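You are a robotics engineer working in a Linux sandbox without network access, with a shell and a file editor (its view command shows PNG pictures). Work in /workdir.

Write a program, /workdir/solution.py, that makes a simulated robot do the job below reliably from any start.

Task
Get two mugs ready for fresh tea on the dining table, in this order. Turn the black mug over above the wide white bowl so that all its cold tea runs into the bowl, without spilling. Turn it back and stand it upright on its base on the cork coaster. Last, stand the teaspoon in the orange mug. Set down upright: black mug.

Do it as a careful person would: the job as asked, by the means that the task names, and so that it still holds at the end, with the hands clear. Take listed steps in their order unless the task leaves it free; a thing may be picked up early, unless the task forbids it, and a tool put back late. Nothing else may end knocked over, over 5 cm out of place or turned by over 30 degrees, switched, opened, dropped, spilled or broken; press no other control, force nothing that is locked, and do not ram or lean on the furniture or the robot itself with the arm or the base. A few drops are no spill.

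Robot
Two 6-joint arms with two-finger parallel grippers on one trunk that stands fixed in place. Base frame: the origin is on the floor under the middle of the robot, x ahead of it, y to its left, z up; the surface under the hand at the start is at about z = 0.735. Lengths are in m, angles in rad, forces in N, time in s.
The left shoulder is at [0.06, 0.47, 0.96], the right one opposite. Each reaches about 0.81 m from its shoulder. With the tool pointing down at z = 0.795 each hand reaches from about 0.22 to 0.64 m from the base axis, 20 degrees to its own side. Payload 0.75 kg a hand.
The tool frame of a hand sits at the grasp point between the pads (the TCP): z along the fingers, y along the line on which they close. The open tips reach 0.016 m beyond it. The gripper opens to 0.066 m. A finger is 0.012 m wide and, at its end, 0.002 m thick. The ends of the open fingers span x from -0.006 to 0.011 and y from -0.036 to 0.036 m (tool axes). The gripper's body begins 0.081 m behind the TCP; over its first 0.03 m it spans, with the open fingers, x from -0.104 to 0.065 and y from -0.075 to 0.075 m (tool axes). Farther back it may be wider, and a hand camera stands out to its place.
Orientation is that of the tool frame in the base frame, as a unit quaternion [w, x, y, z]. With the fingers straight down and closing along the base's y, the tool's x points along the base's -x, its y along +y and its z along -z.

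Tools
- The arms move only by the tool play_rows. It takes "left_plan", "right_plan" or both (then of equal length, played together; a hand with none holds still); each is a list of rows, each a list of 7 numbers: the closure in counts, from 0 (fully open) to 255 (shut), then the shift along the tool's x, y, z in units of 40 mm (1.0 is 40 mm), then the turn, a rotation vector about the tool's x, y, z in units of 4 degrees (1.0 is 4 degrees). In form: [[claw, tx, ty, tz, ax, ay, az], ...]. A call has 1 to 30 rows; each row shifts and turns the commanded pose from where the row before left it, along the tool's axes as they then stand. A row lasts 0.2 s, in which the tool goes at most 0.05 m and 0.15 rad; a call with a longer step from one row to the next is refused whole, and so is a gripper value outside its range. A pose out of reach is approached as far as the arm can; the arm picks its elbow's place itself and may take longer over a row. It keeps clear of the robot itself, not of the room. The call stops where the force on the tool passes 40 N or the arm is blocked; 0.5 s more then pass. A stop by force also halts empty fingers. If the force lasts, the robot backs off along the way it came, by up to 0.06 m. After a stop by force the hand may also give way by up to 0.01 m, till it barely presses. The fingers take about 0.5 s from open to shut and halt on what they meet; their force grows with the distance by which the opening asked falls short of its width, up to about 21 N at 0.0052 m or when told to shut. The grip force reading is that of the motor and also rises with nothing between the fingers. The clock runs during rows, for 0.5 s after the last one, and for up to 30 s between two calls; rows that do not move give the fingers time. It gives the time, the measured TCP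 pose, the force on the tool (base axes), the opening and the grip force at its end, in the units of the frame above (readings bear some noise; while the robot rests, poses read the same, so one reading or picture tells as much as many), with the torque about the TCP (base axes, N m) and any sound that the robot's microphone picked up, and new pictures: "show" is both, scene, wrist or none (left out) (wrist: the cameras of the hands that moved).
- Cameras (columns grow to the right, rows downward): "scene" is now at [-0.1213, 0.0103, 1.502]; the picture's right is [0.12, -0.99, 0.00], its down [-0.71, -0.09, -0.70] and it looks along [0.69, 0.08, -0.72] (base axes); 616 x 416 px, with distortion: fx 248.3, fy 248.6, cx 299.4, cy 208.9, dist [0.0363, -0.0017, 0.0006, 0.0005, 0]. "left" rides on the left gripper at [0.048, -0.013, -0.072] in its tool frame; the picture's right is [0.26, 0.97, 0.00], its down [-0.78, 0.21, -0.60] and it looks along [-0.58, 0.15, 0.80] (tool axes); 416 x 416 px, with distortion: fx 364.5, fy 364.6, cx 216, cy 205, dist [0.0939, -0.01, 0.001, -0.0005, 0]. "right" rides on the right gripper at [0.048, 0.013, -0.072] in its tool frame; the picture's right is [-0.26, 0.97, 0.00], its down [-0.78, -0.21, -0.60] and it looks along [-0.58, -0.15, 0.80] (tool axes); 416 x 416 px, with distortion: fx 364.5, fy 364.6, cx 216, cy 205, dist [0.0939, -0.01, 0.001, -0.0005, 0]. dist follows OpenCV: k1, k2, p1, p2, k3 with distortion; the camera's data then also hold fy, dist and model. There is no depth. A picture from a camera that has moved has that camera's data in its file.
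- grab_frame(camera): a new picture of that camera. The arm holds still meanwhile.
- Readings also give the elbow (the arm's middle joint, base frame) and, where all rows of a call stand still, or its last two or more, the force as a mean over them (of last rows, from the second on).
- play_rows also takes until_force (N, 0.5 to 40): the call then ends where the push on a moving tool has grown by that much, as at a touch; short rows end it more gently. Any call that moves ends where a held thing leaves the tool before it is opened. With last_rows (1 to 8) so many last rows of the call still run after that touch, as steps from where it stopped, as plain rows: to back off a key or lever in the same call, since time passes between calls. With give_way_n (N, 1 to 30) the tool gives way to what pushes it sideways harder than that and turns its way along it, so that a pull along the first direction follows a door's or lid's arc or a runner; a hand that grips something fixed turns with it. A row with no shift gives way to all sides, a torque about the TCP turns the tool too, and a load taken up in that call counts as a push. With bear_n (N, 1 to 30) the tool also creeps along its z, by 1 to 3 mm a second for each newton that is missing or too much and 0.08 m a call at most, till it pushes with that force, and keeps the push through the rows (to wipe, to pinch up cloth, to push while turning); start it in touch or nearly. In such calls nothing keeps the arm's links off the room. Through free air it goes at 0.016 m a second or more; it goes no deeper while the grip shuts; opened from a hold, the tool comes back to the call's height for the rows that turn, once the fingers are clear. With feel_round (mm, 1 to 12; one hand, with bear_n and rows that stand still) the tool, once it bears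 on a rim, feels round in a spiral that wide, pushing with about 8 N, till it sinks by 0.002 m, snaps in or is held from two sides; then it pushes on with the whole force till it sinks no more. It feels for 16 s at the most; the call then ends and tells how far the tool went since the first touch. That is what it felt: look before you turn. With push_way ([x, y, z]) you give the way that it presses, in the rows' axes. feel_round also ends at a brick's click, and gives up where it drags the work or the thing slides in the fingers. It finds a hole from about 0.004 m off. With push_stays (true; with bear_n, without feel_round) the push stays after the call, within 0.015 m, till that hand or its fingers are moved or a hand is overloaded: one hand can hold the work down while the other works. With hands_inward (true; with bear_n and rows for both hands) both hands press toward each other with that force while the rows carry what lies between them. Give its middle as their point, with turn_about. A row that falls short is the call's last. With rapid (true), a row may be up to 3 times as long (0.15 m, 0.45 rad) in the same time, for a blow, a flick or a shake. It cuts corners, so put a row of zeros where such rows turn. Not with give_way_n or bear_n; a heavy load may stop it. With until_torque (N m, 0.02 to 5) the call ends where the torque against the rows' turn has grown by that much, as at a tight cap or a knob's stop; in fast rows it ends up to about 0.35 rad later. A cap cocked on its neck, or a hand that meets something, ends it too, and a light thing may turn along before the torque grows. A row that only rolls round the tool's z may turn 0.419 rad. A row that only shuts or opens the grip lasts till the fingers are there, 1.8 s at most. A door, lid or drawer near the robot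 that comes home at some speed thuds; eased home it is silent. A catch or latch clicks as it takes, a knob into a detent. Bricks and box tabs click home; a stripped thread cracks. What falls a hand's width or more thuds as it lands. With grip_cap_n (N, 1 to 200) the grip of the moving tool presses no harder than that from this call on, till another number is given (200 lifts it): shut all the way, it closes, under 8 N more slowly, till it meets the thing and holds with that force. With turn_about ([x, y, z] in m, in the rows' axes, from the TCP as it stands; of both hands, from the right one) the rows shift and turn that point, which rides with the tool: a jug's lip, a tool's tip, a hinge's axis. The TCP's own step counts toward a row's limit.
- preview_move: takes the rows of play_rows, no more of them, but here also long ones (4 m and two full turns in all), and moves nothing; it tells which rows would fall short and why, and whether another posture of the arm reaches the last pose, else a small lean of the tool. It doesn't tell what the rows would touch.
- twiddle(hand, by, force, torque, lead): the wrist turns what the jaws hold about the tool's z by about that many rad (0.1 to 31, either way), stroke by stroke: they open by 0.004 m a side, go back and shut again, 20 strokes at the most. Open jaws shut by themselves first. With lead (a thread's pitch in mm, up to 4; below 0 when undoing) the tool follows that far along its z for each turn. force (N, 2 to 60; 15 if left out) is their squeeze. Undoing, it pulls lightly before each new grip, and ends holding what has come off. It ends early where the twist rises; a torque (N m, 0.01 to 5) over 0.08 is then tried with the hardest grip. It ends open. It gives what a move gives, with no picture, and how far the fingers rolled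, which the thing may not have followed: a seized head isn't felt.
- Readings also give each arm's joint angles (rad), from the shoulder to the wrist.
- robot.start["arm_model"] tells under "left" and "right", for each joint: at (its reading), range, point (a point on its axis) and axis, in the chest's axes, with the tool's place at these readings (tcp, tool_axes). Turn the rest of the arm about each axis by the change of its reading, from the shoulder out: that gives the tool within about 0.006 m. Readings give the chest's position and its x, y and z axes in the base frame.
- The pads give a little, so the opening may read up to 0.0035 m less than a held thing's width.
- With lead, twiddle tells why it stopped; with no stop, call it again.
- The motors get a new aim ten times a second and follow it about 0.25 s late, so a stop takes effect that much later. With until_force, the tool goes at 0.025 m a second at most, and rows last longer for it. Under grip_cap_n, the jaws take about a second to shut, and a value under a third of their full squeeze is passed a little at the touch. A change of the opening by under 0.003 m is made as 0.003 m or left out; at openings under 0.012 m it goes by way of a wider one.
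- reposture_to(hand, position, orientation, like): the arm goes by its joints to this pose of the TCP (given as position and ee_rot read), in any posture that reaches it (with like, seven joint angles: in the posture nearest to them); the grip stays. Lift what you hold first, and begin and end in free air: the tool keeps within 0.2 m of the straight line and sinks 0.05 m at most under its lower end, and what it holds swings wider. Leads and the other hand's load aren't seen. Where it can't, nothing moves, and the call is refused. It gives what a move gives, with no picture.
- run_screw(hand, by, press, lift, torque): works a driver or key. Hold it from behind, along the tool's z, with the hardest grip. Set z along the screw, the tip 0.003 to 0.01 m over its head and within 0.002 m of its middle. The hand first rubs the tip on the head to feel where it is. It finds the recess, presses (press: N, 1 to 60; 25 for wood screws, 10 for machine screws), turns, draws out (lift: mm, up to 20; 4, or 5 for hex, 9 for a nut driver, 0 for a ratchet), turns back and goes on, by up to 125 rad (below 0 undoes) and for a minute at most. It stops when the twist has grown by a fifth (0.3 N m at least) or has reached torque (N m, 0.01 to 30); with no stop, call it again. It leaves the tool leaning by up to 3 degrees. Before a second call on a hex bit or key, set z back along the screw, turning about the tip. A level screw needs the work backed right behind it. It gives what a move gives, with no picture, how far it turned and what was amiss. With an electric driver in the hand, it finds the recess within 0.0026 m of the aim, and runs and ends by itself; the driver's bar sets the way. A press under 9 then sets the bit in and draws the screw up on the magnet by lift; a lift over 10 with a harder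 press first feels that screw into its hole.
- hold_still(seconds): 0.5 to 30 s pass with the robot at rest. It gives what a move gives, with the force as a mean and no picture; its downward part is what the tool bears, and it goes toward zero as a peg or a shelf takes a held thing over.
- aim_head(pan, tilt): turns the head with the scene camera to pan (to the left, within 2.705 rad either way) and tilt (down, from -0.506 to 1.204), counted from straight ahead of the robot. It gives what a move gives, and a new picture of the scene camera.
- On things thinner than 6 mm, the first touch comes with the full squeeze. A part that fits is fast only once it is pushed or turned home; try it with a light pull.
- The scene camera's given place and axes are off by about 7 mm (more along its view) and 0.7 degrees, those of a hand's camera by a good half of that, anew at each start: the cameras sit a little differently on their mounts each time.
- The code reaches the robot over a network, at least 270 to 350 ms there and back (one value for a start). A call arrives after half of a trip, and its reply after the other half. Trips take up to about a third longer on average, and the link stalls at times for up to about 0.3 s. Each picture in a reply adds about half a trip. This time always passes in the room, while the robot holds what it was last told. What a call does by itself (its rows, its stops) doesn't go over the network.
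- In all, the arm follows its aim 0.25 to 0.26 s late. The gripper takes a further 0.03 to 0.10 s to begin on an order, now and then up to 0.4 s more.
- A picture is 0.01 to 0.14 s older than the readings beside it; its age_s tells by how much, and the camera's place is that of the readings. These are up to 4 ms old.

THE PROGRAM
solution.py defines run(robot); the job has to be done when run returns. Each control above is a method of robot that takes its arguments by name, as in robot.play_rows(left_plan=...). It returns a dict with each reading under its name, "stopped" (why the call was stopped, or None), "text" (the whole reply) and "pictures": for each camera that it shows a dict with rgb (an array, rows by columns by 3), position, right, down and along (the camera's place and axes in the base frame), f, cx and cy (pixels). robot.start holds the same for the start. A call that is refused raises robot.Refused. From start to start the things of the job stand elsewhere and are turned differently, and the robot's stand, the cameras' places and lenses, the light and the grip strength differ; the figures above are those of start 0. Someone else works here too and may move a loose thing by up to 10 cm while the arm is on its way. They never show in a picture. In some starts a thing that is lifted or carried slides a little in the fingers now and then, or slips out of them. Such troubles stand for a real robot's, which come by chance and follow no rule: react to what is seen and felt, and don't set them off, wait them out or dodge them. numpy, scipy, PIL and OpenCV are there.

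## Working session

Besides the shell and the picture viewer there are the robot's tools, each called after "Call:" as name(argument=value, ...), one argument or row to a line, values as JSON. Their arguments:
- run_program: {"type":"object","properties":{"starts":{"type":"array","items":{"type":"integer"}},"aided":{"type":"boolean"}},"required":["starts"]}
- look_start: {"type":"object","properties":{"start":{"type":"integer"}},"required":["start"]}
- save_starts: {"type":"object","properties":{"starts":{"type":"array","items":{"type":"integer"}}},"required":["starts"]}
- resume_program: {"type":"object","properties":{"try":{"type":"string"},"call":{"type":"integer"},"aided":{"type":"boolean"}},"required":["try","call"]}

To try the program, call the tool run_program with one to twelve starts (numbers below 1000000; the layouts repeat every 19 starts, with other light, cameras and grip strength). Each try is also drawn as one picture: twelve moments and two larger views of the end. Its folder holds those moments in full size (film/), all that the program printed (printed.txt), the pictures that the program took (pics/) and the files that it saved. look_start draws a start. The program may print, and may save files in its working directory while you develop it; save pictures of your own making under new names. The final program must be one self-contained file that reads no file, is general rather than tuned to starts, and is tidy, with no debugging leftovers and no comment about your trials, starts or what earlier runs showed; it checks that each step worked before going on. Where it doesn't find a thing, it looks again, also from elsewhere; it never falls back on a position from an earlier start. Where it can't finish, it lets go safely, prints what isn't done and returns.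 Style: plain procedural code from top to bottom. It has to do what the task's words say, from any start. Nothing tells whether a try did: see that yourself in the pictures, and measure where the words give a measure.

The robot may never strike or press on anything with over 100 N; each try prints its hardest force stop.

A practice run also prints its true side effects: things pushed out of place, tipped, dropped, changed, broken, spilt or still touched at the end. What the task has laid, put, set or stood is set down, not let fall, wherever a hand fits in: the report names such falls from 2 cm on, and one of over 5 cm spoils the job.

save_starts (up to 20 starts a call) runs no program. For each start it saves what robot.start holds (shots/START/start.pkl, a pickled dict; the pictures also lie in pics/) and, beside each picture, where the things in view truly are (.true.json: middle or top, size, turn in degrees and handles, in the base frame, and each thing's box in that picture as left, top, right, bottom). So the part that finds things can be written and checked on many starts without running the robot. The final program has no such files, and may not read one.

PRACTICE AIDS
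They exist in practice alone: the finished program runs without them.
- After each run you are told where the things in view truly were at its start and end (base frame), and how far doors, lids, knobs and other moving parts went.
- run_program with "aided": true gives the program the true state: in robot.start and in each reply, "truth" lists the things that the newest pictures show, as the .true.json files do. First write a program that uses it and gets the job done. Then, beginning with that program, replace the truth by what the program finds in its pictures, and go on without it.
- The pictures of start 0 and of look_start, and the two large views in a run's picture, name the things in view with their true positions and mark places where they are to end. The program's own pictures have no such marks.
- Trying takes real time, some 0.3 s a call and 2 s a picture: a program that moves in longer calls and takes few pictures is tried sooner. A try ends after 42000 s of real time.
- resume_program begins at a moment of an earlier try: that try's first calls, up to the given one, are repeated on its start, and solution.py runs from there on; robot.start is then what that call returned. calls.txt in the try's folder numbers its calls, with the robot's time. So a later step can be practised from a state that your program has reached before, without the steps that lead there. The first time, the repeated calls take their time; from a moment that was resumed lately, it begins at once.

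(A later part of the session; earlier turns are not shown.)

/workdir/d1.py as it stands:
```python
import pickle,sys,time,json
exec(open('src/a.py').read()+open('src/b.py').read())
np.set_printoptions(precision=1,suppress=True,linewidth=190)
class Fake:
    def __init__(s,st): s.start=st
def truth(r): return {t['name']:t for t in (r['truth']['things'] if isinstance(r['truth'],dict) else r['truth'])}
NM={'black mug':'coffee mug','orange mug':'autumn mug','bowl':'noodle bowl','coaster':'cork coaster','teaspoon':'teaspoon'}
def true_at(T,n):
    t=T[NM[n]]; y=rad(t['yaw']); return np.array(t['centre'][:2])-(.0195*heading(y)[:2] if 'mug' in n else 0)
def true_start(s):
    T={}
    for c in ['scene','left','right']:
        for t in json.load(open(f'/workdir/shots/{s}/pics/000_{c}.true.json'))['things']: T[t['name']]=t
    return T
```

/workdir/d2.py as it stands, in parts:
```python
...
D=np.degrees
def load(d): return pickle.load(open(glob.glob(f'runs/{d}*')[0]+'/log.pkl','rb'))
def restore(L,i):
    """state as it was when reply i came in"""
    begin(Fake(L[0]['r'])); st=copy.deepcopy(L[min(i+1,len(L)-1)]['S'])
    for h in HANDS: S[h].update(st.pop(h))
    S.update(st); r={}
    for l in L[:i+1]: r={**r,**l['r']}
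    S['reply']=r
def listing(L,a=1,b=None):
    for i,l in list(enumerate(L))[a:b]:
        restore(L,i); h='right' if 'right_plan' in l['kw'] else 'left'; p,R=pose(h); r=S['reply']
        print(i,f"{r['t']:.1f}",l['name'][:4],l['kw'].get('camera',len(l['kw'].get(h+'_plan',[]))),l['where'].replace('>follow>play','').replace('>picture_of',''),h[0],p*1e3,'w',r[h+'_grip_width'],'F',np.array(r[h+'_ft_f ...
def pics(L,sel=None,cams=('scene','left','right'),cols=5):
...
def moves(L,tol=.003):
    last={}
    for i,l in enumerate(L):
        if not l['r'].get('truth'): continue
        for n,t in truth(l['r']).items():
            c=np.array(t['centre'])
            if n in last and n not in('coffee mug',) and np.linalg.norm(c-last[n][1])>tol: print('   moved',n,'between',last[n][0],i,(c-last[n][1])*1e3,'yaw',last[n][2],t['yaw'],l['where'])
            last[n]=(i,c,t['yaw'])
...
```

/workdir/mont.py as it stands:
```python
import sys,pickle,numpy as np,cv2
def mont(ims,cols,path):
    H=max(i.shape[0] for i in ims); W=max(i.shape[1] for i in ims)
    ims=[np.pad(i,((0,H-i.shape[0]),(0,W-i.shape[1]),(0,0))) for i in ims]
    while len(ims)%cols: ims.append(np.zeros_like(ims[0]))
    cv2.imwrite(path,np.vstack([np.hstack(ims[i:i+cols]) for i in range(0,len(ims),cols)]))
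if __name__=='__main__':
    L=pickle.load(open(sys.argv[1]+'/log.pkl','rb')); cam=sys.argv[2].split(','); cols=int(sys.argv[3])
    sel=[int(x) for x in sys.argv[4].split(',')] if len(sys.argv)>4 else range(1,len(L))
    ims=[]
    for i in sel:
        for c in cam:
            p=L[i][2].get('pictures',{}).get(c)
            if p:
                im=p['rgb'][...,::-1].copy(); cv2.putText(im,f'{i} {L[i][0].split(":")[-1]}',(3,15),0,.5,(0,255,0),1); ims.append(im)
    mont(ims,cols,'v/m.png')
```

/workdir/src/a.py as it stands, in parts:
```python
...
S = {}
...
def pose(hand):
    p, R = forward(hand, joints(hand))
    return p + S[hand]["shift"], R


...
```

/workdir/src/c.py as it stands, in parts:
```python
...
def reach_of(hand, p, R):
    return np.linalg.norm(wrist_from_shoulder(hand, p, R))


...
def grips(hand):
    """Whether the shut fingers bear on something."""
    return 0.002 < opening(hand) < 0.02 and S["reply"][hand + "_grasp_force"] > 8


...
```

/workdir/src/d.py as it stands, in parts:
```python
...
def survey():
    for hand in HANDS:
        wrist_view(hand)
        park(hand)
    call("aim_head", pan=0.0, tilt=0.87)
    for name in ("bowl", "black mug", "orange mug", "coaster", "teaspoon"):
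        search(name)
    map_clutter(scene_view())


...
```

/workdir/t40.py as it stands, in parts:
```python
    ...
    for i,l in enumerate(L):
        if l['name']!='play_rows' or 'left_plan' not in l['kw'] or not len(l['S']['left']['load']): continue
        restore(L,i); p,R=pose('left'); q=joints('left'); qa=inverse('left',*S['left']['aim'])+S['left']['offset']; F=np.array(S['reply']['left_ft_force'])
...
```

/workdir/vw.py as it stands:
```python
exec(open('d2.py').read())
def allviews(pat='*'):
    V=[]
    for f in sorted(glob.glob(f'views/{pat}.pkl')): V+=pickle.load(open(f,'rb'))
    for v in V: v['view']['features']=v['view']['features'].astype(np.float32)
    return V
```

```bash
cd /workdir; cat > t41.py <<'E'
exec(open('d2.py').read())
L=load(sys.argv[1]); a,b=int(sys.argv[2]),int(sys.argv[3])
T0=truth(L[0]['r']); off=None
for i,l in list(enumerate(L))[a:b]:
    if i==0: continue
    restore(L,i); h='right' if 'right_plan' in l['kw'] or (l['name']!='play_rows' and 'spoon' in l['where']) else 'left'; p,R=pose(h); r=S['reply']
    if off is None and 'bowl' in S['things']: off=np.r_[S['things']['bowl']['at'][:2]-true_at(T0,'bowl'),0]
    T=truth(l['r']) if l['r'].get('truth') else {}; t=T.get('teaspoon' if h=='right' else 'coffee mug')
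    w=l['where'].replace('>follow>play','').replace('>picture_of','').replace('attempt>','').replace('both_views>','')
    w='>'.join(w.split('>')[-3:])
    print(i,f"{r['t']:.0f}",l['name'][:1],l['kw'].get('camera',len(l['kw'].get(h+'_plan',[]))),w,h[0],(p*1e3).round().astype(int),'r%.2f'%reach_of(h,p,R),'w%.1f/%.0f'%(r[h+'_grip_width']*1e3,r[h+'_grasp_force']),'F',np.array(r[h+'_ft_force']).round().astype(int),*(('T',((t['centre']+off)*1e3).round().astype(int),'y%.0f'%t['yaw'],'t',t.get('tilt')) if t and off is not None else ()),(r['stopped'] or '')[8:60])
E
python t41.py 014_start5 6 150 | cut -c1-200
```

```text
6 21 g left empty_mug>pick_up_mug>wrist_view l [400  68 956] r0.48 w66.0/0 F [-11  12  -1] T [354  70 781] y157 t 0 
7 21 g scene empty_mug>pick_up_mug>scene_view l [400  68 956] r0.48 w66.0/0 F [-11  12  -1] T [354  70 781] y157 t 0 
8 24 p 4 empty_mug>pick_up_mug>go_straight l [401  76 863] r0.45 w66.0/0 F [ 3 -2  5] T [354  70 781] y157 t 0 
9 24 g left empty_mug>pick_up_mug>wrist_view l [402  77 863] r0.45 w66.0/0 F [ 3 -2  5] T [354  70 781] y157 t 0 
10 24 g scene empty_mug>pick_up_mug>scene_view l [402  77 863] r0.45 w66.0/0 F [ 3 -2  5] T [354  70 781] y157 t 0 
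11 27 p 1 empty_mug>pick_up_mug>go_straight l [404  77 851] r0.45 w32.0/0 F [ 3 -3  6] T [354  70 781] y157 t 0 
12 29 p 5 empty_mug>pick_up_mug>go_straight l [406  78 816] r0.45 w32.0/0 F [ 3 -5  6] T [354  70 781] y157 t 0 
13 30 p 3 pick_up_mug>set_claw>play l [407  77 815] r0.45 w6.8/26 F [ 5 -4  8] T [355  73 783] y156 t 3 
14 32 p 5 empty_mug>pick_up_mug>go_straight l [409  79 862] r0.45 w3.7/27 F [ -2   2 -11] T [378  67 785] y165 t 21 
15 35 p 9 empty_mug>watch>swing r [ 321 -204 1008] r0.39 w66.0/0 F [3 1 8] T [ 449 -293  740] y163 t 0 
16 37 p 4 carry>rise>go_straight l [409  78 910] r0.46 w0.0/22 F [ 2 -2  2] T [398  90 781] y153 t 0 in row 3 (left hand): the held thing left the tool; 
17 40 h 0 recover l [409  78 910] r0.46 w0.0/22 F [ 1 -2  2] T [398  90 781] y153 t 0 
18 41 p 1 recover>relax l [409  78 910] r0.46 w0.0/21 F [ 2 -2  1] T [398  90 781] y153 t 0 
19 43 p 3 recover>set_claw>play l [409  78 910] r0.46 w38.1/0 F [-2  1  0] T [398  90 781] y153 t 0 
20 44 p 1 recover>relax r [ 320 -203 1007] r0.39 w66.0/0 F [ 4  3 -5] T [ 449 -293  740] y163 t 0 
21 45 p 3 recover>set_claw>play r [ 320 -203 1008] r0.39 w66.0/0 F [ 6  4 -4] T [ 449 -293  740] y163 t 0 
22 47 p 5 park>rise>go_straight l [409  78 998] r0.49 w38.1/0 F [ 0  1 -8] T [398  90 781] y153 t 0 
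23 53 p 23 recover>park>swing l [ 265  472 1151] r0.44 w66.0/0 F [10 -2  8] T [398  90 781] y153 t 0 
24 56 p 9 recover>park>swing r [ 267 -473 1156] r0.44 w66.0/0 F [ 2  0 -8] T [ 449 -293  740] y163 t 0 
25 56 g scene pick_up_mug>search>scene_view l [ 264  473 1151] r0.43 w66.0/0 F [ 8 -2  5] T [398  90 781] y153 t 0 
26 64 p 30 empty_mug>pick_up_mug>swing l [ 433  228 1044] r0.48 w66.0/0 F [-10   9  -5] T [398  90 781] y153 t 0 
27 68 p 16 empty_mug>pick_up_mug>swing l [394  38 953] r0.50 w66.0/0 F [-9 15 -2] T [398  90 781] y153 t 0 
28 68 g left empty_mug>pick_up_mug>wrist_view l [395  39 953] r0.50 w66.0/0 F [-9 15 -2] T [398  90 781] y153 t 0 
29 68 g scene empty_mug>pick_up_mug>scene_view l [395  39 953] r0.50 w66.0/0 F [-9 15 -2] T [398  90 781] y153 t 0 
30 76 p 30 empty_mug>pick_up_mug>swing l [425  75 957] r0.50 w66.0/0 F [ 14 -17   0] T [398  90 781] y153 t 0 
31 80 p 16 empty_mug>pick_up_mug>swing l [445  95 965] r0.49 w66.0/0 F [ 11 -12  -2] T [398  90 781] y153 t 0 
32 80 g left empty_mug>pick_up_mug>wrist_view l [445  95 964] r0.49 w66.0/0 F [ 11 -12  -2] T [398  90 781] y153 t 0 
33 80 g scene empty_mug>pick_up_mug>scene_view l [445  95 964] r0.49 w66.0/0 F [ 11 -12  -2] T [398  90 781] y153 t 0 
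34 84 p 5 empty_mug>pick_up_mug>go_straight l [446  99 862] r0.46 w66.0/0 F [ 3 -2  6] T [398  90 781] y153 t 0 
35 84 g left empty_mug>pick_up_mug>wrist_view l [446  99 862] r0.46 w66.0/0 F [ 3 -2  6] T [398  90 781] y153 t 0 
36 84 g scene empty_mug>pick_up_mug>scene_view l [446  99 862] r0.46 w66.0/0 F [ 3 -2  6] T [398  90 781] y153 t 0 
37 86 p 1 empty_mug>pick_up_mug>go_straight l [446  99 854] r0.46 w32.0/0 F [ 3 -3  6] T [398  90 781] y153 t 0 
38 88 p 6 empty_mug>pick_up_mug>go_straight l [447  99 812] r0.46 w32.0/0 F [ 4 -3  6] T [398  90 781] y153 t 0 
39 90 p 3 pick_up_mug>set_claw>play l [447  99 812] r0.46 w7.8/27 F [ 2 -2 10] T [396  93 782] y148 t 2 
40 93 p 5 empty_mug>pick_up_mug>go_straight l [448  98 863] r0.46 w0.0/21 F [-2  1  0] T [408  87 781] y150 t 0 in row 5 (left hand): the held thing left the tool; 
41 95 h 0 recover l [448  98 863] r0.46 w0.0/21 F [-1  2  0] T [408  87 781] y150 t 0 
42 96 p 1 recover>relax l [448  98 863] r0.46 w0.0/21 F [-2  1  0] T [408  87 781] y150 t 0 
43 98 p 3 recover>set_claw>play l [448  98 863] r0.46 w38.1/0 F [-1  1  0] T [408  87 781] y150 t 0 
44 99 p 1 recover>relax r [ 265 -478 1160] r0.44 w66.0/0 F [-3  2 -2] T [ 449 -293  740] y163 t 0 
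45 100 p 3 recover>set_claw>play r [ 265 -479 1160] r0.44 w66.0/0 F [-3  2  0] T [ 449 -293  740] y163 t 0 
46 103 p 7 park>rise>go_straight l [447  99 996] r0.50 w38.1/0 F [-2  0 -9] T [408  87 781] y150 t 0 
47 108 p 23 recover>park>swing l [ 266  473 1154] r0.44 w66.0/0 F [ 9 -1  7] T [408  87 781] y150 t 0 
48 110 p 1 recover>park>swing r [ 274 -474 1145] r0.44 w66.0/0 F [ 0 -1  7] T [ 449 -293  740] y163 t 0 
49 110 g scene pick_up_mug>search>scene_view l [ 265  473 1154] r0.44 w66.0/0 F [ 8 -2  7] T [408  87 781] y150 t 0 
50 116 p 23 empty_mug>pick_up_mug>swing l [451  81 954] r0.51 w66.0/0 F [-11  11   0] T [408  87 781] y150 t 0 
51 116 g left empty_mug>pick_up_mug>wrist_view l [451  81 954] r0.51 w66.0/0 F [-11  11   0] T [408  87 781] y150 t 0 
52 116 g scene empty_mug>pick_up_mug>scene_view l [451  81 954] r0.51 w66.0/0 F [-11  11   0] T [408  87 781] y150 t 0 
53 120 p 4 empty_mug>pick_up_mug>go_straight l [455  93 862] r0.47 w66.0/0 F [ 3 -3  6] T [408  87 781] y150 t 0 
54 120 g left empty_mug>pick_up_mug>wrist_view l [455  93 862] r0.47 w66.0/0 F [ 3 -3  6] T [408  87 781] y150 t 0 
55 120 g scene empty_mug>pick_up_mug>scene_view l [455  93 862] r0.47 w66.0/0 F [ 3 -3  6] T [408  87 781] y150 t 0 
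56 123 p 1 empty_mug>pick_up_mug>go_straight l [458  94 852] r0.47 w32.0/0 F [-2  0  3] T [408  87 781] y150 t 0 
57 125 p 5 empty_mug>pick_up_mug>go_straight l [458  95 814] r0.47 w32.0/0 F [ 3 -3  5] T [408  87 781] y150 t 0 
58 127 p 3 pick_up_mug>set_claw>play l [458  94 814] r0.47 w7.5/27 F [-7  4  6] T [408  89 782] y147 t 1 
59 128 p 5 empty_mug>pick_up_mug>go_straight l [458  94 857] r0.47 w7.1/27 F [ -1   0 -13] T [410  89 822] y147 t 3 
60 132 p 11 empty_mug>watch>swing r [ 319 -201 1019] r0.39 w66.0/0 F [1 0 7] T [ 449 -293  740] y163 t 0 
61 134 p 4 carry>rise>go_straight l [460  96 935] r0.49 w7.1/27 F [  0   0 -12] T [413  91 900] y148 t 3 
62 136 p 4 empty_mug>carry l [546 130 943] r0.54 w7.1/27 F [-20  12  -6] T [499 121 907] y152 t 3 
63 137 p 1 empty_mug>carry>go_straight l [551 133 940] r0.54 w7.1/27 F [-21  14  -8] T [504 124 905] y153 t 3 
64 137 g right empty_mug>wrist_view l [551 133 940] r0.54 w7.1/27 F [-21  14  -8] T [505 124 905] y153 t 3 
65 137 g scene empty_mug>scene_view l [551 133 940] r0.54 w7.1/27 F [-21  14  -8] T [505 124 905] y153 t 3 
66 141 p 7 empty_mug l [591  92 947] r0.54 w5.8/27 F [ 4 -2  3] T [558  81 895] y135 t 34 
67 141 g right empty_mug>wrist_view l [591  92 947] r0.54 w5.8/27 F [ 4 -2  3] T [558  82 894] y135 t 34 
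68 141 g scene empty_mug>scene_view l [591  92 947] r0.54 w5.8/27 F [ 4 -2  3] T [558  82 894] y135 t 34 
69 144 p 6 empty_mug l [624  64 948] r0.54 w5.8/27 F [-18  10  -1] T [609  54 888] y105 t 53 
70 144 g right empty_mug>wrist_view l [624  64 948] r0.54 w5.8/27 F [-18  10  -1] T [609  54 888] y105 t 53 
71 144 g scene empty_mug>scene_view l [624  64 948] r0.54 w5.8/27 F [-18  10  -1] T [609  54 888] y105 t 53 
72 150 p 15 empty_mug l [626  40 935] r0.53 w5.8/27 F [ 16 -10  -8] T [644  35 876] y59 t 73 
73 155 p 21 empty_mug l [581  50 922] r0.49 w5.1/27 F [ 2 -1  3] T [631  43 892] y39 t 100 
74 157 p 8 empty_mug l [555  59 952] r0.49 w5.1/27 F [-12  10   6] T [613  61 959] y51 t 127 
75 159 p 6 empty_mug l [ 557   53 1002] r0.53 w5.1/28 F [-15  11   6] T [ 603   70 1032] y73 t 145 
76 162 h 0 empty_mug l [ 556   52 1003] r0.53 w5.1/27 F [-11   8   3] T [ 603   70 1032] y73 t 146 
77 166 p 17 empty_mug>turn_back l [590  46 930] r0.49 w5.1/28 F [ -3   1 -13] T [634  38 891] y40 t 93 
78 170 p 17 empty_mug>turn_back l [625  59 969] r0.54 w5.1/27 F [ -1  -1 -12] T [612  45 908] y99 t 60 
79 174 p 15 empty_mug>turn_back l [546 137 966] r0.54 w5.1/26 F [ 9 -5 -9] T [504 110 929] y167 t 19 
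80 174 g right empty_mug>wrist_view l [546 137 966] r0.54 w5.1/26 F [ 9 -5 -9] T [504 110 929] y167 t 19 
81 174 g scene empty_mug>scene_view l [546 137 966] r0.54 w5.1/26 F [ 9 -5 -9] T [504 110 929] y167 t 19 
82 177 p 3 put_mug_on_coaster>watch>swing r [ 263 -104 1015] r0.43 w66.0/0 F [ -7 -12  -6] T [ 449 -293  740] y163 t 0 
83 180 p 8 stand_mug>put_mug_on_coaster>carry l [511 322 938] r0.42 w5.1/27 F [18 -5 -4] T [479 283 900] y-173 t 19 
84 181 p 1 put_mug_on_coaster>carry>go_straight l [512 327 929] r0.42 w5.1/27 F [2 0 3] T [481 289 891] y-173 t 18 
85 181 g right stand_mug>put_mug_on_coaster>wrist_view l [512 327 929] r0.42 w5.1/27 F [2 0 3] T [481 289 890] y-173 t 18 
86 181 g scene stand_mug>put_mug_on_coaster>scene_view l [512 327 929] r0.42 w5.1/27 F [2 0 3] T [481 289 890] y-173 t 18 
87 184 p 3 stand_mug>put_mug_on_coaster>go_straight l [509 329 932] r0.47 w5.1/27 F [-16   7  -5] T [469 296 895] y-174 t 1 
88 186 p 5 stand_mug>put_mug_on_coaster>go_straight l [511 323 866] r0.46 w5.1/27 F [ 3 -1  3] T [470 290 830] y-175 t 2 
89 186 g right stand_mug>put_mug_on_coaster>wrist_view l [511 323 866] r0.46 w5.1/27 F [ 3 -1  3] T [470 290 830] y-175 t 2 
90 186 g scene stand_mug>put_mug_on_coaster>scene_view l [511 323 866] r0.46 w5.1/27 F [ 3 -1  3] T [470 290 829] y-175 t 2 
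91 188 p 2 put_mug_on_coaster>set_mug_down>go_straight l [512 327 841] r0.45 w5.1/27 F [ 4 -2  2] T [470 293 805] y-174 t 3 
92 190 p 1 put_mug_on_coaster>set_mug_down>lower_to_touch l [510 327 838] r0.45 w5.1/27 F [-8  2  0] T [468 293 803] y-174 t 3 
93 191 p 1 put_mug_on_coaster>set_mug_down>lower_to_touch l [511 327 834] r0.46 w5.1/27 F [-8  3  0] T [469 293 800] y-174 t 3 
94 192 p 1 put_mug_on_coaster>set_mug_down>lower_to_touch l [512 327 832] r0.46 w5.1/27 F [-2  1  3] T [470 293 798] y-175 t 3 
95 193 p 1 put_mug_on_coaster>set_mug_down>lower_to_touch l [511 327 829] r0.46 w5.1/28 F [4 0 4] T [469 293 795] y-174 t 3 
96 194 p 1 put_mug_on_coaster>set_mug_down>lower_to_touch l [510 327 826] r0.45 w5.1/27 F [-1  0  2] T [468 293 792] y-174 t 3 
97 195 p 1 put_mug_on_coaster>set_mug_down>lower_to_touch l [512 327 825] r0.45 w5.1/28 F [ 6 -2  1] T [470 293 791] y-174 t 3 
98 196 p 1 put_mug_on_coaster>set_mug_down>lower_to_touch l [512 326 824] r0.45 w5.1/27 F [-8  3  4] T [470 293 789] y-174 t 3 
99 198 p 1 put_mug_on_coaster>set_mug_down>lower_to_touch l [512 327 824] r0.45 w5.1/27 F [ 5 -1 11] T [470 293 789] y-174 t 3 
100 199 p 1 set_mug_down>lower_to_touch>relax l [512 327 824] r0.45 w5.1/27 F [-5  0 -6] T [470 293 789] y-174 t 3 
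101 201 p 3 release>set_claw>play l [511 327 824] r0.45 w32.0/0 F [-4  0 -2] T [468 291 787] y-174 t 0 
102 203 p 5 set_mug_down>release>go_straight l [512 328 887] r0.47 w32.0/0 F [-2  0 -8] T [468 291 787] y-174 t 0 
103 205 p 6 park>rise>go_straight l [510 329 998] r0.51 w32.0/0 F [-2 -2 -9] T [468 291 787] y-174 t 0 
104 211 p 23 stand_mug>park>swing l [ 265  474 1154] r0.44 w66.0/0 F [10 -1  8] T [468 291 787] y-174 t 0 
105 211 g right stand_mug>wrist_view l [ 265  474 1154] r0.44 w66.0/0 F [10 -1  8] T [468 291 787] y-174 t 0 
106 211 g scene stand_mug>scene_view l [ 265  474 1154] r0.44 w66.0/0 F [10 -1  8] T [468 291 787] y-174 t 0 
107 216 p 14 stand_spoon>park>swing r [ 273 -473 1150] r0.44 w66.0/0 F [ 2  0 -8] T [ 449 -293  740] y163 t 0 
108 216 g scene stand_spoon>search>scene_view r [ 273 -473 1150] r0.44 w66.0/0 F [ 2  0 -8] T [ 449 -293  740] y163 t 0 
109 222 p 15 stand_spoon>watch>swing l [ 327  143 1005] r0.43 w66.0/0 F [-1  2  5] T [468 291 787] y-174 t 0 
110 222 g left stand_spoon>wrist_view r [ 271 -475 1151] r0.44 w66.0/0 F [ 4  1 -5] T [ 449 -293  740] y163 t 0 
111 222 g scene pick_up_spoon>search>scene_view r [ 271 -475 1151] r0.44 w66.0/0 F [ 4  1 -5] T [ 449 -293  740] y163 t 0 
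112 230 p 21 stand_spoon>pick_up_spoon>swing r [ 441 -256 1031] r0.54 w66.0/0 F [-16 -11  -6] T [ 449 -293  740] y163 t 0 
113 230 g right stand_spoon>pick_up_spoon>wrist_view r [ 440 -255 1031] r0.54 w66.0/0 F [-16 -11  -6] T [ 449 -293  740] y163 t 0 
114 233 p 6 stand_spoon>pick_up_spoon>go_straight r [ 461 -242  892] r0.51 w66.0/0 F [2 3 5] T [ 449 -293  740] y163 t 0 
115 233 g right stand_spoon>pick_up_spoon>wrist_view r [ 461 -242  891] r0.51 w66.0/0 F [2 3 5] T [ 449 -293  740] y163 t 0 
116 233 g scene stand_spoon>pick_up_spoon>scene_view r [ 461 -242  891] r0.51 w66.0/0 F [2 3 5] T [ 449 -293  740] y163 t 0 
117 237 p 4 stand_spoon>pick_up_spoon>go_straight r [ 465 -248  793] r0.50 w66.0/0 F [4 3 6] T [ 453 -294  741] y163 t 0 
118 237 g right stand_spoon>pick_up_spoon>wrist_view r [ 464 -248  793] r0.50 w66.0/0 F [4 3 6] T [ 512 -302  740] y165 t 0 
119 237 g scene stand_spoon>pick_up_spoon>scene_view r [ 464 -248  793] r0.50 w66.0/0 F [4 3 6] T [ 512 -302  740] y165 t 0 
120 242 p 11 pick_up_spoon>rise>go_straight r [ 455 -252  999] r0.54 w66.0/0 F [-1  0 -9] T [ 512 -302  740] y165 t 0 
121 249 p 30 stand_spoon>pick_up_spoon>swing r [ 521 -306 1021] r0.57 w66.0/0 F [-25  -8 -10] T [ 512 -302  740] y165 t 0 
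122 252 p 11 stand_spoon>pick_up_spoon>swing r [ 544 -331 1030] r0.58 w66.0/0 F [-25  -6 -10] T [ 512 -302  740] y165 t 0 
123 252 g right stand_spoon>pick_up_spoon>wrist_view r [ 543 -333 1030] r0.58 w66.0/0 F [-25  -6 -10] T [ 512 -302  740] y165 t 0 
124 256 p 7 stand_spoon>pick_up_spoon>go_straight r [ 613 -313  914] r0.60 w66.0/0 F [-29  -9  11] T [ 512 -302  740] y165 t 0 
125 257 p 1 stand_spoon>pick_up_spoon>go_straight r [ 613 -312  915] r0.60 w66.0/0 F [27  8  9] T [ 512 -302  740] y165 t 0 in row 1 (right hand): the force on the tool passed 
126 260 h 0 recover l [ 325  140 1002] r0.43 w66.0/0 F [-1  0 -1] T [468 291 787] y-174 t 0 
127 261 p 1 recover>relax l [ 324  140 1002] r0.43 w66.0/0 F [-2  4 -8] T [468 291 787] y-174 t 0 
128 262 p 3 recover>set_claw>play l [ 324  140 1003] r0.43 w66.0/0 F [-2  4 -8] T [468 291 787] y-174 t 0 
129 263 p 1 recover>relax r [ 613 -312  914] r0.60 w66.0/0 F [-11  -3  -3] T [ 512 -302  740] y165 t 0 
130 265 p 3 recover>set_claw>play r [ 613 -312  915] r0.60 w66.0/0 F [-10  -2  -2] T [ 512 -302  740] y165 t 0 
131 269 p 14 recover>park>swing l [ 264  470 1156] r0.44 w66.0/0 F [ 2 -2 -7] T [468 291 787] y-174 t 0 
132 270 p 5 park>rise>go_straight r [ 583 -320  995] r0.60 w66.0/0 F [-2  1 -9] T [ 512 -302  740] y165 t 0 
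133 276 p 21 recover>park>swing r [ 265 -474 1155] r0.44 w66.0/0 F [10  2  9] T [ 512 -302  740] y165 t 0 
134 277 p 1 stand_spoon>park>swing r [ 271 -470 1147] r0.44 w66.0/0 F [-4 -1 -3] T [ 512 -302  740] y165 t 0 
135 277 g scene stand_spoon>search>scene_view r [ 271 -470 1147] r0.44 w66.0/0 F [-4 -1 -3] T [ 512 -302  740] y165 t 0 
136 282 p 15 stand_spoon>watch>swing l [ 326  143 1007] r0.43 w66.0/0 F [-2  3  4] T [468 291 787] y-174 t 0 
137 282 g left stand_spoon>wrist_view r [ 271 -469 1147] r0.44 w66.0/0 F [-4 -2 -3] T [ 512 -302  740] y165 t 0 
138 282 g scene pick_up_spoon>search>scene_view r [ 271 -469 1147] r0.44 w66.0/0 F [-4 -2 -3] T [ 512 -302  740] y165 t 0 
139 289 p 14 search>park>swing l [ 265  467 1154] r0.44 w66.0/0 F [ 2 -1 -8] T [468 291 787] y-174 t 0 
140 290 p 1 search>park>swing r [ 268 -469 1152] r0.44 w66.0/0 F [ 1  2 -6] T [ 512 -302  740] y165 t 0 
141 292 a 0 stand_spoon>pick_up_spoon>search r [ 268 -469 1154] r0.44 w66.0/0 F [ 2  2 -5] T [ 512 -302  740] y165 t 0 
142 299 p 20 stand_spoon>pick_up_spoon>swing r [ 476 -270 1023] r0.54 w66.0/0 F [-17 -10  -6] T [ 512 -302  740] y165 t 0 
143 299 g right stand_spoon>pick_up_spoon>wrist_view r [ 476 -269 1023] r0.54 w66.0/0 F [-17 -10  -6] T [ 512 -302  740] y165 t 0 
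144 302 p 6 stand_spoon>pick_up_spoon>go_straight r [ 523 -249  891] r0.54 w66.0/0 F [-18 -10   0] T [ 512 -302  740] y165 t 0 
145 302 g right stand_spoon>pick_up_spoon>wrist_view r [ 523 -249  891] r0.54 w66.0/0 F [-18 -10   0] T [ 512 -302  740] y165 t 0 
146 302 g scene stand_spoon>pick_up_spoon>scene_view r [ 523 -249  891] r0.54 w66.0/0 F [-18 -10   0] T [ 512 -302  740] y165 t 0 
147 306 p 4 stand_spoon>pick_up_spoon>go_straight r [ 527 -256  791] r0.53 w66.0/0 F [4 3 6] T [ 512 -302  740] y165 t 0 
148 306 g right stand_spoon>pick_up_spoon>wrist_view r [ 527 -256  791] r0.53 w66.0/0 F [4 3 6] T [ 512 -302  740] y165 t 0 
149 306 g scene stand_spoon>pick_up_spoon>scene_view r [ 527 -256  791] r0.53 w66.0/0 F [4 3 6] T [ 512 -302  740] y165 t 0 
```

View /workdir/runs/014_start5/film.png

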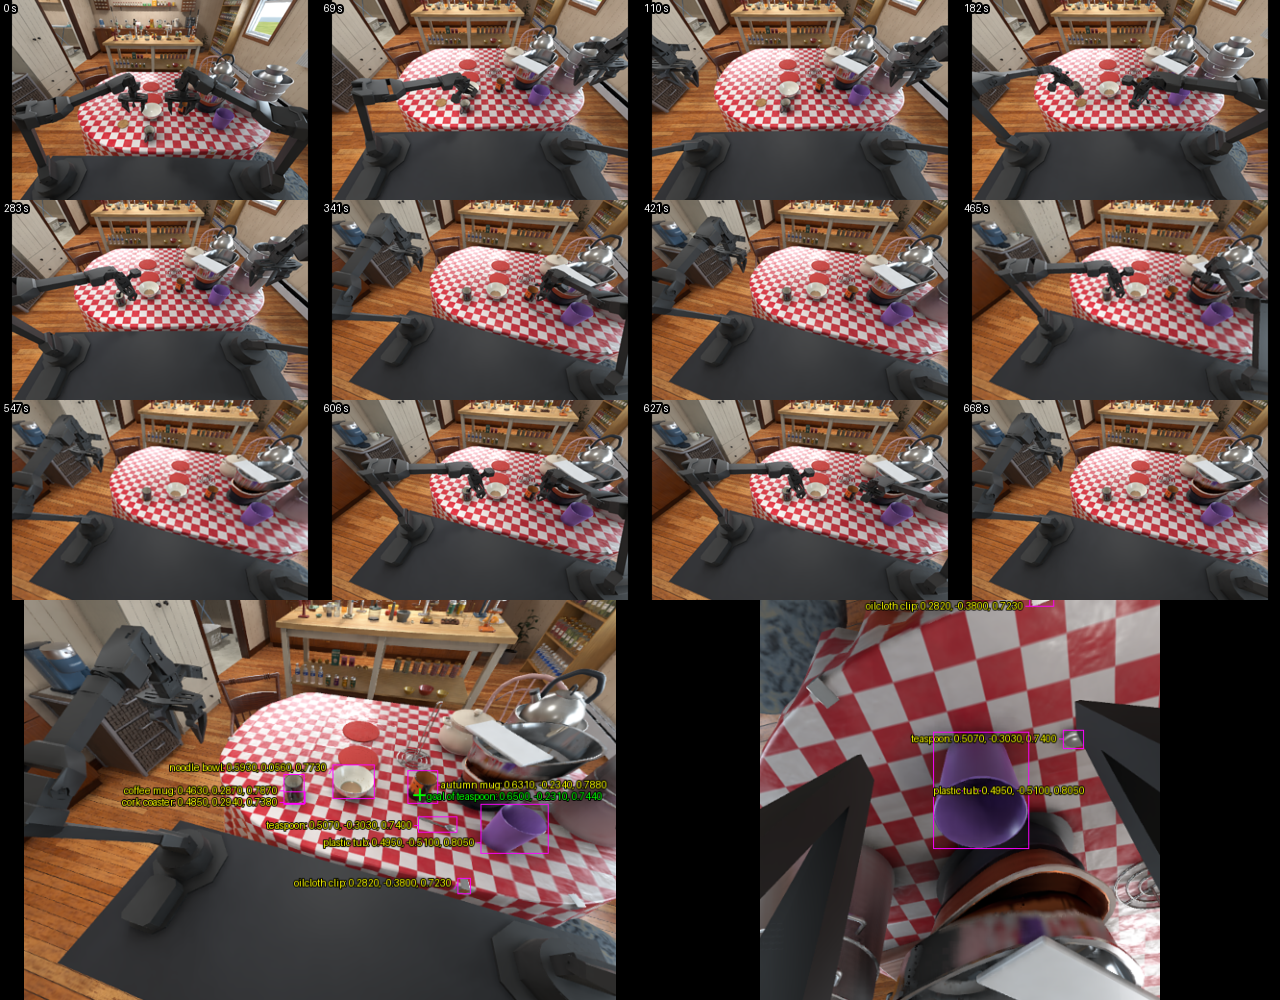

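```bash
cd /workdir; python t41.py 014_start5 150 330 | grep -v "recover\|park>\|lower_to_touch l" | cut -c1-170 | sed 's/stand_spoon>//; s/pick_up_spoon>//' | awk 'NR<45 || /stopp|in row|scene_view/'; cat > t42.py <<'E'
exec(open('d2.py').read())
L=load(sys.argv[1]); last=None; T0=truth(L[0]['r']); off=None
for i,l in enumerate(L):
    if i==0: continue
    if off is None and 'bowl' in l['S']['things']: off=np.r_[l['S']['things']['bowl']['at'][:2]-true_at(T0,'bowl'),0]
    for n in sys.argv[2:]:
        t=l['S']['things'].get(n)
        if t is not None and 'score' in t and (last is None or t['score']!=last):
            last=t['score']; print(i,n,((t['at']-(off if off is not None else 0))*1e3).round(),D(t.get('angle',0)).round(),'%.2f'%t['score'],L[i-1]['where'][-50:])
E
python t42.py 014_start5 teaspoon
```

```text
150 311 p 11 rise>go_straight r [ 490 -273 1000] r0.54 w66.0/0 F [ 0  0 -8] T [ 514 -303  740] y165 t 0 
151 318 p 30 swing r [ 546 -297 1021] r0.53 w66.0/0 F [15  8  2] T [ 514 -303  740] y165 t 0 
152 320 p 8 swing r [ 560 -300 1030] r0.53 w66.0/0 F [22 12  6] T [ 514 -303  740] y165 t 0 
153 320 g right wrist_view r [ 560 -300 1030] r0.53 w66.0/0 F [22 12  6] T [ 514 -303  740] y165 t 0 
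154 323 p 6 go_straight r [ 561 -302  893] r0.48 w66.0/0 F [3 2 6] T [ 514 -303  740] y165 t 0 
155 323 g right wrist_view r [ 561 -302  893] r0.48 w66.0/0 F [3 2 6] T [ 514 -303  740] y165 t 0 
156 323 g scene scene_view r [ 561 -302  893] r0.48 w66.0/0 F [3 2 6] T [ 514 -303  740] y165 t 0 
157 328 p 6 rise>go_straight r [ 558 -299  998] r0.52 w66.0/0 F [ 0 -1 -9] T [ 514 -303  740] y165 t 0 
158 334 p 30 swing r [ 495 -283 1026] r0.54 w66.0/0 F [-1 -2 -7] T [ 514 -303  740] y165 t 0 
159 337 p 8 swing r [ 476 -278 1036] r0.54 w66.0/0 F [-2 -2 -9] T [ 514 -303  740] y165 t 0 
160 337 g right wrist_view r [ 476 -278 1036] r0.54 w66.0/0 F [-2 -2 -9] T [ 514 -303  740] y165 t 0 
161 340 p 8 go_straight r [ 524 -254  892] r0.54 w66.0/0 F [-20  -9  -1] T [ 514 -303  740] y165 t 0 
162 340 g right wrist_view r [ 524 -254  892] r0.54 w66.0/0 F [-20  -9  -1] T [ 514 -303  740] y165 t 0 
163 340 g scene scene_view r [ 524 -254  892] r0.54 w66.0/0 F [-20  -9  -1] T [ 514 -303  740] y165 t 0 
164 344 p 5 go_straight r [ 527 -258  789] r0.52 w66.0/0 F [5 1 6] T [ 514 -303  740] y165 t 0 
165 345 p 1 go_straight r [ 525 -253  788] r0.52 w66.0/0 F [-3 -3 -1] T [ 514 -303  740] y165 t 0 
166 345 g right wrist_view r [ 525 -252  788] r0.52 w66.0/0 F [-3 -3 -1] T [ 514 -303  740] y165 t 0 
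167 345 g scene scene_view r [ 525 -252  788] r0.52 w66.0/0 F [-3 -3 -1] T [ 514 -303  740] y165 t 0 
168 350 p 11 rise>go_straight r [ 486 -268 1001] r0.54 w66.0/0 F [ 0 -1 -9] T [ 514 -303  740] y165 t 0 
169 357 p 30 swing r [ 547 -294 1025] r0.54 w66.0/0 F [21 12  5] T [ 514 -303  740] y165 t 0 
170 360 p 8 swing r [ 562 -299 1033] r0.53 w66.0/0 F [16  9  3] T [ 514 -303  740] y165 t 0 
171 360 g right wrist_view r [ 562 -299 1033] r0.53 w66.0/0 F [16  9  3] T [ 514 -303  740] y165 t 0 
172 363 p 6 go_straight r [ 562 -298  892] r0.49 w66.0/0 F [3 2 6] T [ 514 -303  740] y165 t 0 
173 363 g right wrist_view r [ 562 -298  892] r0.49 w66.0/0 F [3 2 6] T [ 514 -303  740] y165 t 0 
174 363 g scene scene_view r [ 562 -298  892] r0.49 w66.0/0 F [3 2 6] T [ 514 -303  740] y165 t 0 
175 367 p 6 rise>go_straight r [ 560 -296  998] r0.52 w66.0/0 F [-1  0 -9] T [ 514 -303  740] y165 t 0 
176 374 p 30 swing r [ 494 -283 1024] r0.54 w66.0/0 F [ -1  -1 -10] T [ 514 -303  740] y165 t 0 
177 376 p 8 swing r [ 476 -280 1032] r0.54 w66.0/0 F [ 0 -2 -9] T [ 514 -303  740] y165 t 0 
178 376 g right wrist_view r [ 476 -280 1033] r0.54 w66.0/0 F [ 0 -2 -9] T [ 514 -303  740] y165 t 0 
179 379 p 7 go_straight r [ 526 -255  889] r0.54 w66.0/0 F [-19 -10   0] T [ 514 -303  740] y165 t 0 
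180 379 g right wrist_view r [ 526 -255  889] r0.54 w66.0/0 F [-19 -10   0] T [ 514 -303  740] y165 t 0 
181 379 g scene scene_view r [ 526 -255  889] r0.54 w66.0/0 F [-19 -10   0] T [ 514 -303  740] y165 t 0 
182 383 p 4 go_straight r [ 526 -258  794] r0.52 w66.0/0 F [5 2 6] T [ 514 -303  740] y165 t 0 
183 383 g right wrist_view r [ 526 -258  794] r0.52 w66.0/0 F [5 2 6] T [ 514 -303  740] y165 t 0 
184 383 g scene scene_view r [ 526 -258  794] r0.52 w66.0/0 F [5 2 6] T [ 514 -303  740] y165 t 0 
185 387 p 4 go_straight r [ 522 -253  756] r0.52 w37.7/0 F [-6 -4  4] T [ 514 -303  740] y165 t 0 
186 388 p 1 go_straight r [ 526 -256  756] r0.52 w37.7/0 F [16  9 -7] T [ 514 -303  740] y165 t 0 
187 389 p 1 go_straight r [ 527 -252  763] r0.52 w38.1/0 F [16  9 -9] T [ 514 -303  740] y165 t 0 
188 390 p 1 go_straight r [ 525 -257  764] r0.52 w38.1/0 F [-14  -6   4] T [ 514 -303  740] y165 t 0 
189 391 p 1 lower_to_touch r [ 526 -257  757] r0.52 w37.7/0 F [-15  -7   5] T [ 514 -303  740] y165 t 0 
190 392 p 1 lower_to_touch r [ 528 -257  757] r0.52 w37.7/0 F [-2 -1  3] T [ 514 -303  740] y165 t 0 
191 394 p 1 lower_to_touch r [ 527 -255  757] r0.52 w38.1/0 F [-5 -3  5] T [ 514 -303  740] y165 t 0 
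192 395 p 1 lower_to_touch r [ 527 -255  752] r0.52 w38.1/0 F [ 0 -1  8] T [ 514 -303  740] y165 t 0 
193 396 p 1 lower_to_touch r [ 527 -255  752] r0.52 w38.1/0 F [-14  -8  10] T [ 514 -303  740] y165 t 0 
197 402 p 5 go_straight r [ 526 -255  797] r0.53 w0.0/21 F [3 0 1] T [ 514 -300  740] y167 t 0 in row 5 (right hand): the held thing left the to
207 420 g scene search>scene_view r [ 270 -472 1147] r0.44 w66.0/0 F [-5 -2 -5] T [ 514 -300  740] y167 t 0 
210 425 g scene search>scene_view r [ 271 -472 1146] r0.44 w66.0/0 F [-4 -1 -3] T [ 514 -300  740] y167 t 0 
215 435 g scene scene_view r [ 520 -246  892] r0.54 w66.0/0 F [-19  -9   0] T [ 514 -300  740] y167 t 0 
218 439 g scene scene_view r [ 523 -255  789] r0.52 w66.0/0 F [4 3 4] T [ 514 -300  740] y167 t 0 
223 457 p 7 go_straight r [ 614 -358  931] r0.60 w66.0/0 F [-5 -2 -8] T [ 514 -300  740] y167 t 0 in row 7 (right hand): the force on the tool p
233 476 g scene search>scene_view r [ 267 -470 1148] r0.44 w66.0/0 F [ -8  -1 -12] T [ 514 -300  740] y167 t 0 
236 481 g scene search>scene_view r [ 267 -470 1149] r0.44 w66.0/0 F [-5 -2 -6] T [ 514 -300  740] y167 t 0 
241 492 g scene scene_view r [ 520 -250  893] r0.54 w66.0/0 F [-18  -9   0] T [ 514 -300  740] y167 t 0 
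246 498 g scene scene_view r [ 523 -251  792] r0.52 w66.0/0 F [ 4  2 -9] T [ 514 -300  740] y167 t 0 
253 516 g scene scene_view r [ 559 -300  893] r0.48 w66.0/0 F [2 2 6] T [ 514 -300  740] y167 t 0 
260 528 p 1 go_straight r [ 650 -385  897] r0.56 w66.0/0 F [-8 -1 -5] T [ 514 -300  740] y167 t 0 in row 1 (right hand): the force on the tool p
270 548 g scene search>scene_view r [ 271 -473 1146] r0.44 w66.0/0 F [ -9   0 -12] T [ 514 -300  740] y167 t 0 
273 553 g scene search>scene_view r [ 272 -473 1147] r0.44 w66.0/0 F [-6  0 -7] T [ 514 -300  740] y167 t 0 
278 564 g scene scene_view r [ 522 -245  894] r0.54 w66.0/0 F [-19 -10   0] T [ 514 -300  740] y167 t 0 
283 570 g scene scene_view r [ 522 -252  791] r0.52 w66.0/0 F [-5 -4 -6] T [ 514 -300  740] y167 t 0 
290 588 g scene scene_view r [ 560 -302  894] r0.48 w66.0/0 F [3 2 6] T [ 514 -300  740] y167 t 0 
297 604 g scene scene_view r [ 526 -256  890] r0.54 w66.0/0 F [-19  -9   0] T [ 514 -300  740] y167 t 0 
300 608 g scene scene_view r [ 524 -254  793] r0.52 w66.0/0 F [4 2 5] T [ 514 -300  740] y167 t 0 
307 626 g scene scene_view r [ 566 -305  893] r0.48 w66.0/0 F [2 2 6] T [ 514 -300  740] y167 t 0 
314 643 g scene scene_view r [ 527 -255  893] r0.54 w66.0/0 F [-20  -9  -1] T [ 514 -300  740] y167 t 0 
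317 646 g scene scene_view r [ 525 -251  791] r0.53 w66.0/0 F [6 2 5] T [ 514 -300  740] y167 t 0 
5 teaspoon [ 442. -302.  735.] 254.0 0.45 attempt>survey
112 teaspoon [ 442. -303.  735.] 254.0 0.44 d_spoon>pick_up_spoon>search>scene_view>picture_of
117 teaspoon [ 443. -303.  735.] 254.0 0.48 oon>pick_up_spoon>both_views>scene_view>picture_of
120 teaspoon [ 554. -298.  735.] 159.0 0.45 oon>pick_up_spoon>both_views>scene_view>picture_of
142 teaspoon [ 507. -306.  735.] 256.0 0.34 attempt>stand_spoon>pick_up_spoon>search
147 teaspoon [ 508. -308.  735.] 255.0 0.35 oon>pick_up_spoon>both_views>scene_view>picture_of
150 teaspoon [ 612. -327.  735.] 338.0 0.30 oon>pick_up_spoon>both_views>scene_view>picture_of
157 teaspoon [ 508. -309.  735.] 256.0 0.39 oon>pick_up_spoon>both_views>scene_view>picture_of
164 teaspoon [ 508. -308.  735.] 256.0 0.36 oon>pick_up_spoon>both_views>scene_view>picture_of
168 teaspoon [ 612. -325.  735.] 337.0 0.35 oon>pick_up_spoon>both_views>scene_view>picture_of
175 teaspoon [ 508. -309.  735.] 256.0 0.36 oon>pick_up_spoon>both_views>scene_view>picture_of
182 teaspoon [ 507. -310.  735.] 256.0 0.36 oon>pick_up_spoon>both_views>scene_view>picture_of
185 teaspoon [ 508. -309.  735.] 256.0 0.26 oon>pick_up_spoon>both_views>scene_view>picture_of
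211 teaspoon [ 506. -305.  735.] 259.0 0.31 d_spoon>pick_up_spoon>search>scene_view>picture_of
216 teaspoon [ 507. -308.  735.] 258.0 0.33 oon>pick_up_spoon>both_views>scene_view>picture_of
219 teaspoon [ 615. -332.  735.] 159.0 0.33 oon>pick_up_spoon>both_views>scene_view>picture_of
237 teaspoon [ 506. -305.  735.] 259.0 0.33 d_spoon>pick_up_spoon>search>scene_view>picture_of
242 teaspoon [ 508. -306.  735.] 258.0 0.36 oon>pick_up_spoon>both_views>scene_view>picture_of
247 teaspoon [ 610. -325.  735.] 338.0 0.42 oon>pick_up_spoon>both_views>scene_view>picture_of
254 teaspoon [ 699. -411.  735.] 340.0 0.35 oon>pick_up_spoon>both_views>scene_view>picture_of
274 teaspoon [ 506. -305.  735.] 259.0 0.33 d_spoon>pick_up_spoon>search>scene_view>picture_of
279 teaspoon [ 508. -306.  735.] 258.0 0.36 oon>pick_up_spoon>both_views>scene_view>picture_of
284 teaspoon [ 610. -325.  735.] 339.0 0.38 oon>pick_up_spoon>both_views>scene_view>picture_of
291 teaspoon [ 508. -306.  735.] 258.0 0.36 oon>pick_up_spoon>both_views>scene_view>picture_of
298 teaspoon [ 507. -308.  735.] 258.0 0.36 oon>pick_up_spoon>both_views>scene_view>picture_of
301 teaspoon [ 615. -330.  735.] 337.0 0.37 oon>pick_up_spoon>both_views>scene_view>picture_of
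308 teaspoon [ 508. -306.  735.] 258.0 0.33 oon>pick_up_spoon>both_views>scene_view>picture_of
315 teaspoon [ 508. -306.  735.] 258.0 0.36 oon>pick_up_spoon>both_views>scene_view>picture_of
318 teaspoon [ 616. -326.  735.] 338.0 0.37 oon>pick_up_spoon>both_views>scene_view>picture_of
```

```bash
cd /workdir; cat > t43.py <<'E'
exec(open('d2.py').read())
L=load('014_start5'); pics(L,[115,118,145,148,155,183,245,253],('right',),4)
E
python t43.py; cat mkviews.py t32.py sum32.py
```

```text
# cache of views with true places (in the program's frame)
exec(open('d2.py').read())
import os
def slim(v): return {k:(x.astype(np.float16) if k=='features' else x) for k,x in v.items()}
def standing(T):
    o={}
    for n in NM:
        t=T.get(NM[n])
        if t and (t['tilt']<3 and t['foot_top_z'][0]<.743 and (n!='teaspoon' or t['centre'][2]<.745)): o[n]=(true_at(T,n),rad(t['yaw']))
    return o
os.makedirs('views',exist_ok=True)
for d in sorted(glob.glob('runs/'+sys.argv[1]+'*')) if sys.argv[1]!='shots' else []:
    L=pickle.load(open(d+'/log.pkl','rb')); T={**truth(L[0]['r']),**truth(L[4]['r'])}
    st=L[5]['S']; off=np.median([(st['things'][n]['at'][:2]-true_at(T,n)) for n in NM],0); out=[]
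    for i,l in enumerate(L):
        T={**T,**(truth(l['r']) if l['r'].get('truth') else {})}
        if i<4 or not l['r'].get('pictures'): continue
        restore(L,i)
        for c in l['r']['pictures']:
            if c=='scene': v=scene_view()
            else:
                p,R=pose(c); arm=S[c]; cam=camera_of(l['r']['pictures'][c]); cam=dict(cam,position=p+R@arm['mount'],axes=R@arm['camera']['axes'])
                if opening(c)<.0645: continue
                cam=align_to_cloth(cam,3) or cam; R=cam['axes']@arm['camera']['axes'].T; p=cam['position']-R@arm['mount']
                v=make_view(cam,placed(hand_balls(opening(c))[:8],p,R))
            out.append(dict(run=d[5:],i=i,cam=c,where=l['where'],view=slim(v),origin=S['origin'],true={n:(a+off,y) for n,(a,y) in standing(T).items()},T=T,off=off))
    pickle.dump(out,open(f'views/{d[5:]}.pkl','wb')); print(d,len(out),end='; ')
if sys.argv[1]=='shots':
  out=[]
  for s in sorted(int(x) for x in os.listdir('shots')):
    begin(Fake(pickle.load(open(f'shots/{s}/start.pkl','rb')))); T=true_start(s); v=scene_view()
    E=[]
    for n in ('bowl','coaster','orange mug'):
        if NM[n] in T:
            r=find_round(n,[v],around(true_at(T,n),.04)); E.append((r['score'],r['at'][:2]-true_at(T,n)))
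    off=np.median([e for sc,e in E if sc>.78] or [max(E,key=lambda e:e[0])[1]],0)
    out.append(dict(run=f'shot{s}',i=0,cam='scene',where='start',view=slim(v),origin=S['origin'],true={n:(a+off,y) for n,(a,y) in standing(T).items()},T=T,off=off))
  pickle.dump(out,open('views/shots.pkl','wb'))
exec(open('vw.py').read())
cv2.setNumThreads(1)
V=allviews(); n='teaspoon'; R={}
for k,v in enumerate(V):
    if n not in v['true'] or v['cam']!='scene' or k%2!=int(sys.argv[1]): continue
    w=v['where']; prev=V[k-1] if V[k-1]['run']==v['run'] and V[k-1]['i']==v['i']-1 and V[k-1]['cam']=='right' else None
    if w=='start': kind='start'
    elif v['i']==4: kind='survey'
    elif w.startswith('pick_up_spoon') and prev: kind='pick'
    else: continue
    views=([prev['view']] if prev else [])+[v['view']]
    S['origin']=v['origin']; S['things']={m:dict(at=np.r_[a,TABLE]) for m,(a,y) in v['true'].items() if m!=n}; at,yaw=v['true'][n]
    area=around(at,.13) if prev else (.22,.66,-.54,.1)
    t=find_spoon(views,area); e=np.linalg.norm(t['at'][:2]-at)*1e3; ea=D(wrap(t['angle']-yaw-np.pi/2))
    # hide the spoon
    hid=[]
    for vv in views:
        f=vv['features'].copy(); m=np.ones(f.shape[:2],np.uint8); a,b=project(vv,np.array([np.r_[at,.741]+s*.05*heading(yaw+np.pi/2) for s in(-1,1)])).astype(int)
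        cv2.line(m,tuple(map(int,a)),tuple(map(int,b)),0,int(.045*vv['f']/np.linalg.norm(vv['position']-np.r_[at,.74]))); hid.append(dict(vv,features=f*m[...,None]))
    f=find_spoon(hid,area); print(kind,v['run'],v['i'],'%.2f %.1f %.0f false %.2f'%(t['score'],e,ea,f['score']),'%.2f %.2f'%tuple(f['at'][:2]))
import numpy as np
R=[l.split() for f in('v/o1.txt','v/o2.txt') for l in open(f)]
for k in('survey','start','pick'):
    r=[x for x in R if x[0]==k]; a=np.array([[float(x[i]) for i in(3,4,5,7)] for x in r]); a[:,2]=abs(a[:,2])
    print(k,len(r),'true',np.percentile(a[:,0],[0,10,50]).round(2),'err',np.percentile(a[:,1],[50,90,100]).round(1),'ang',np.percentile(a[:,2],[50,90,100]),'false',np.percentile(a[:,3],[50,90,100]).round(2))
    for x in sorted(r,key=lambda x:float(x[3]))[:3]+sorted(r,key=lambda x:-float(x[7]))[:2]: print('   ',*x)
```

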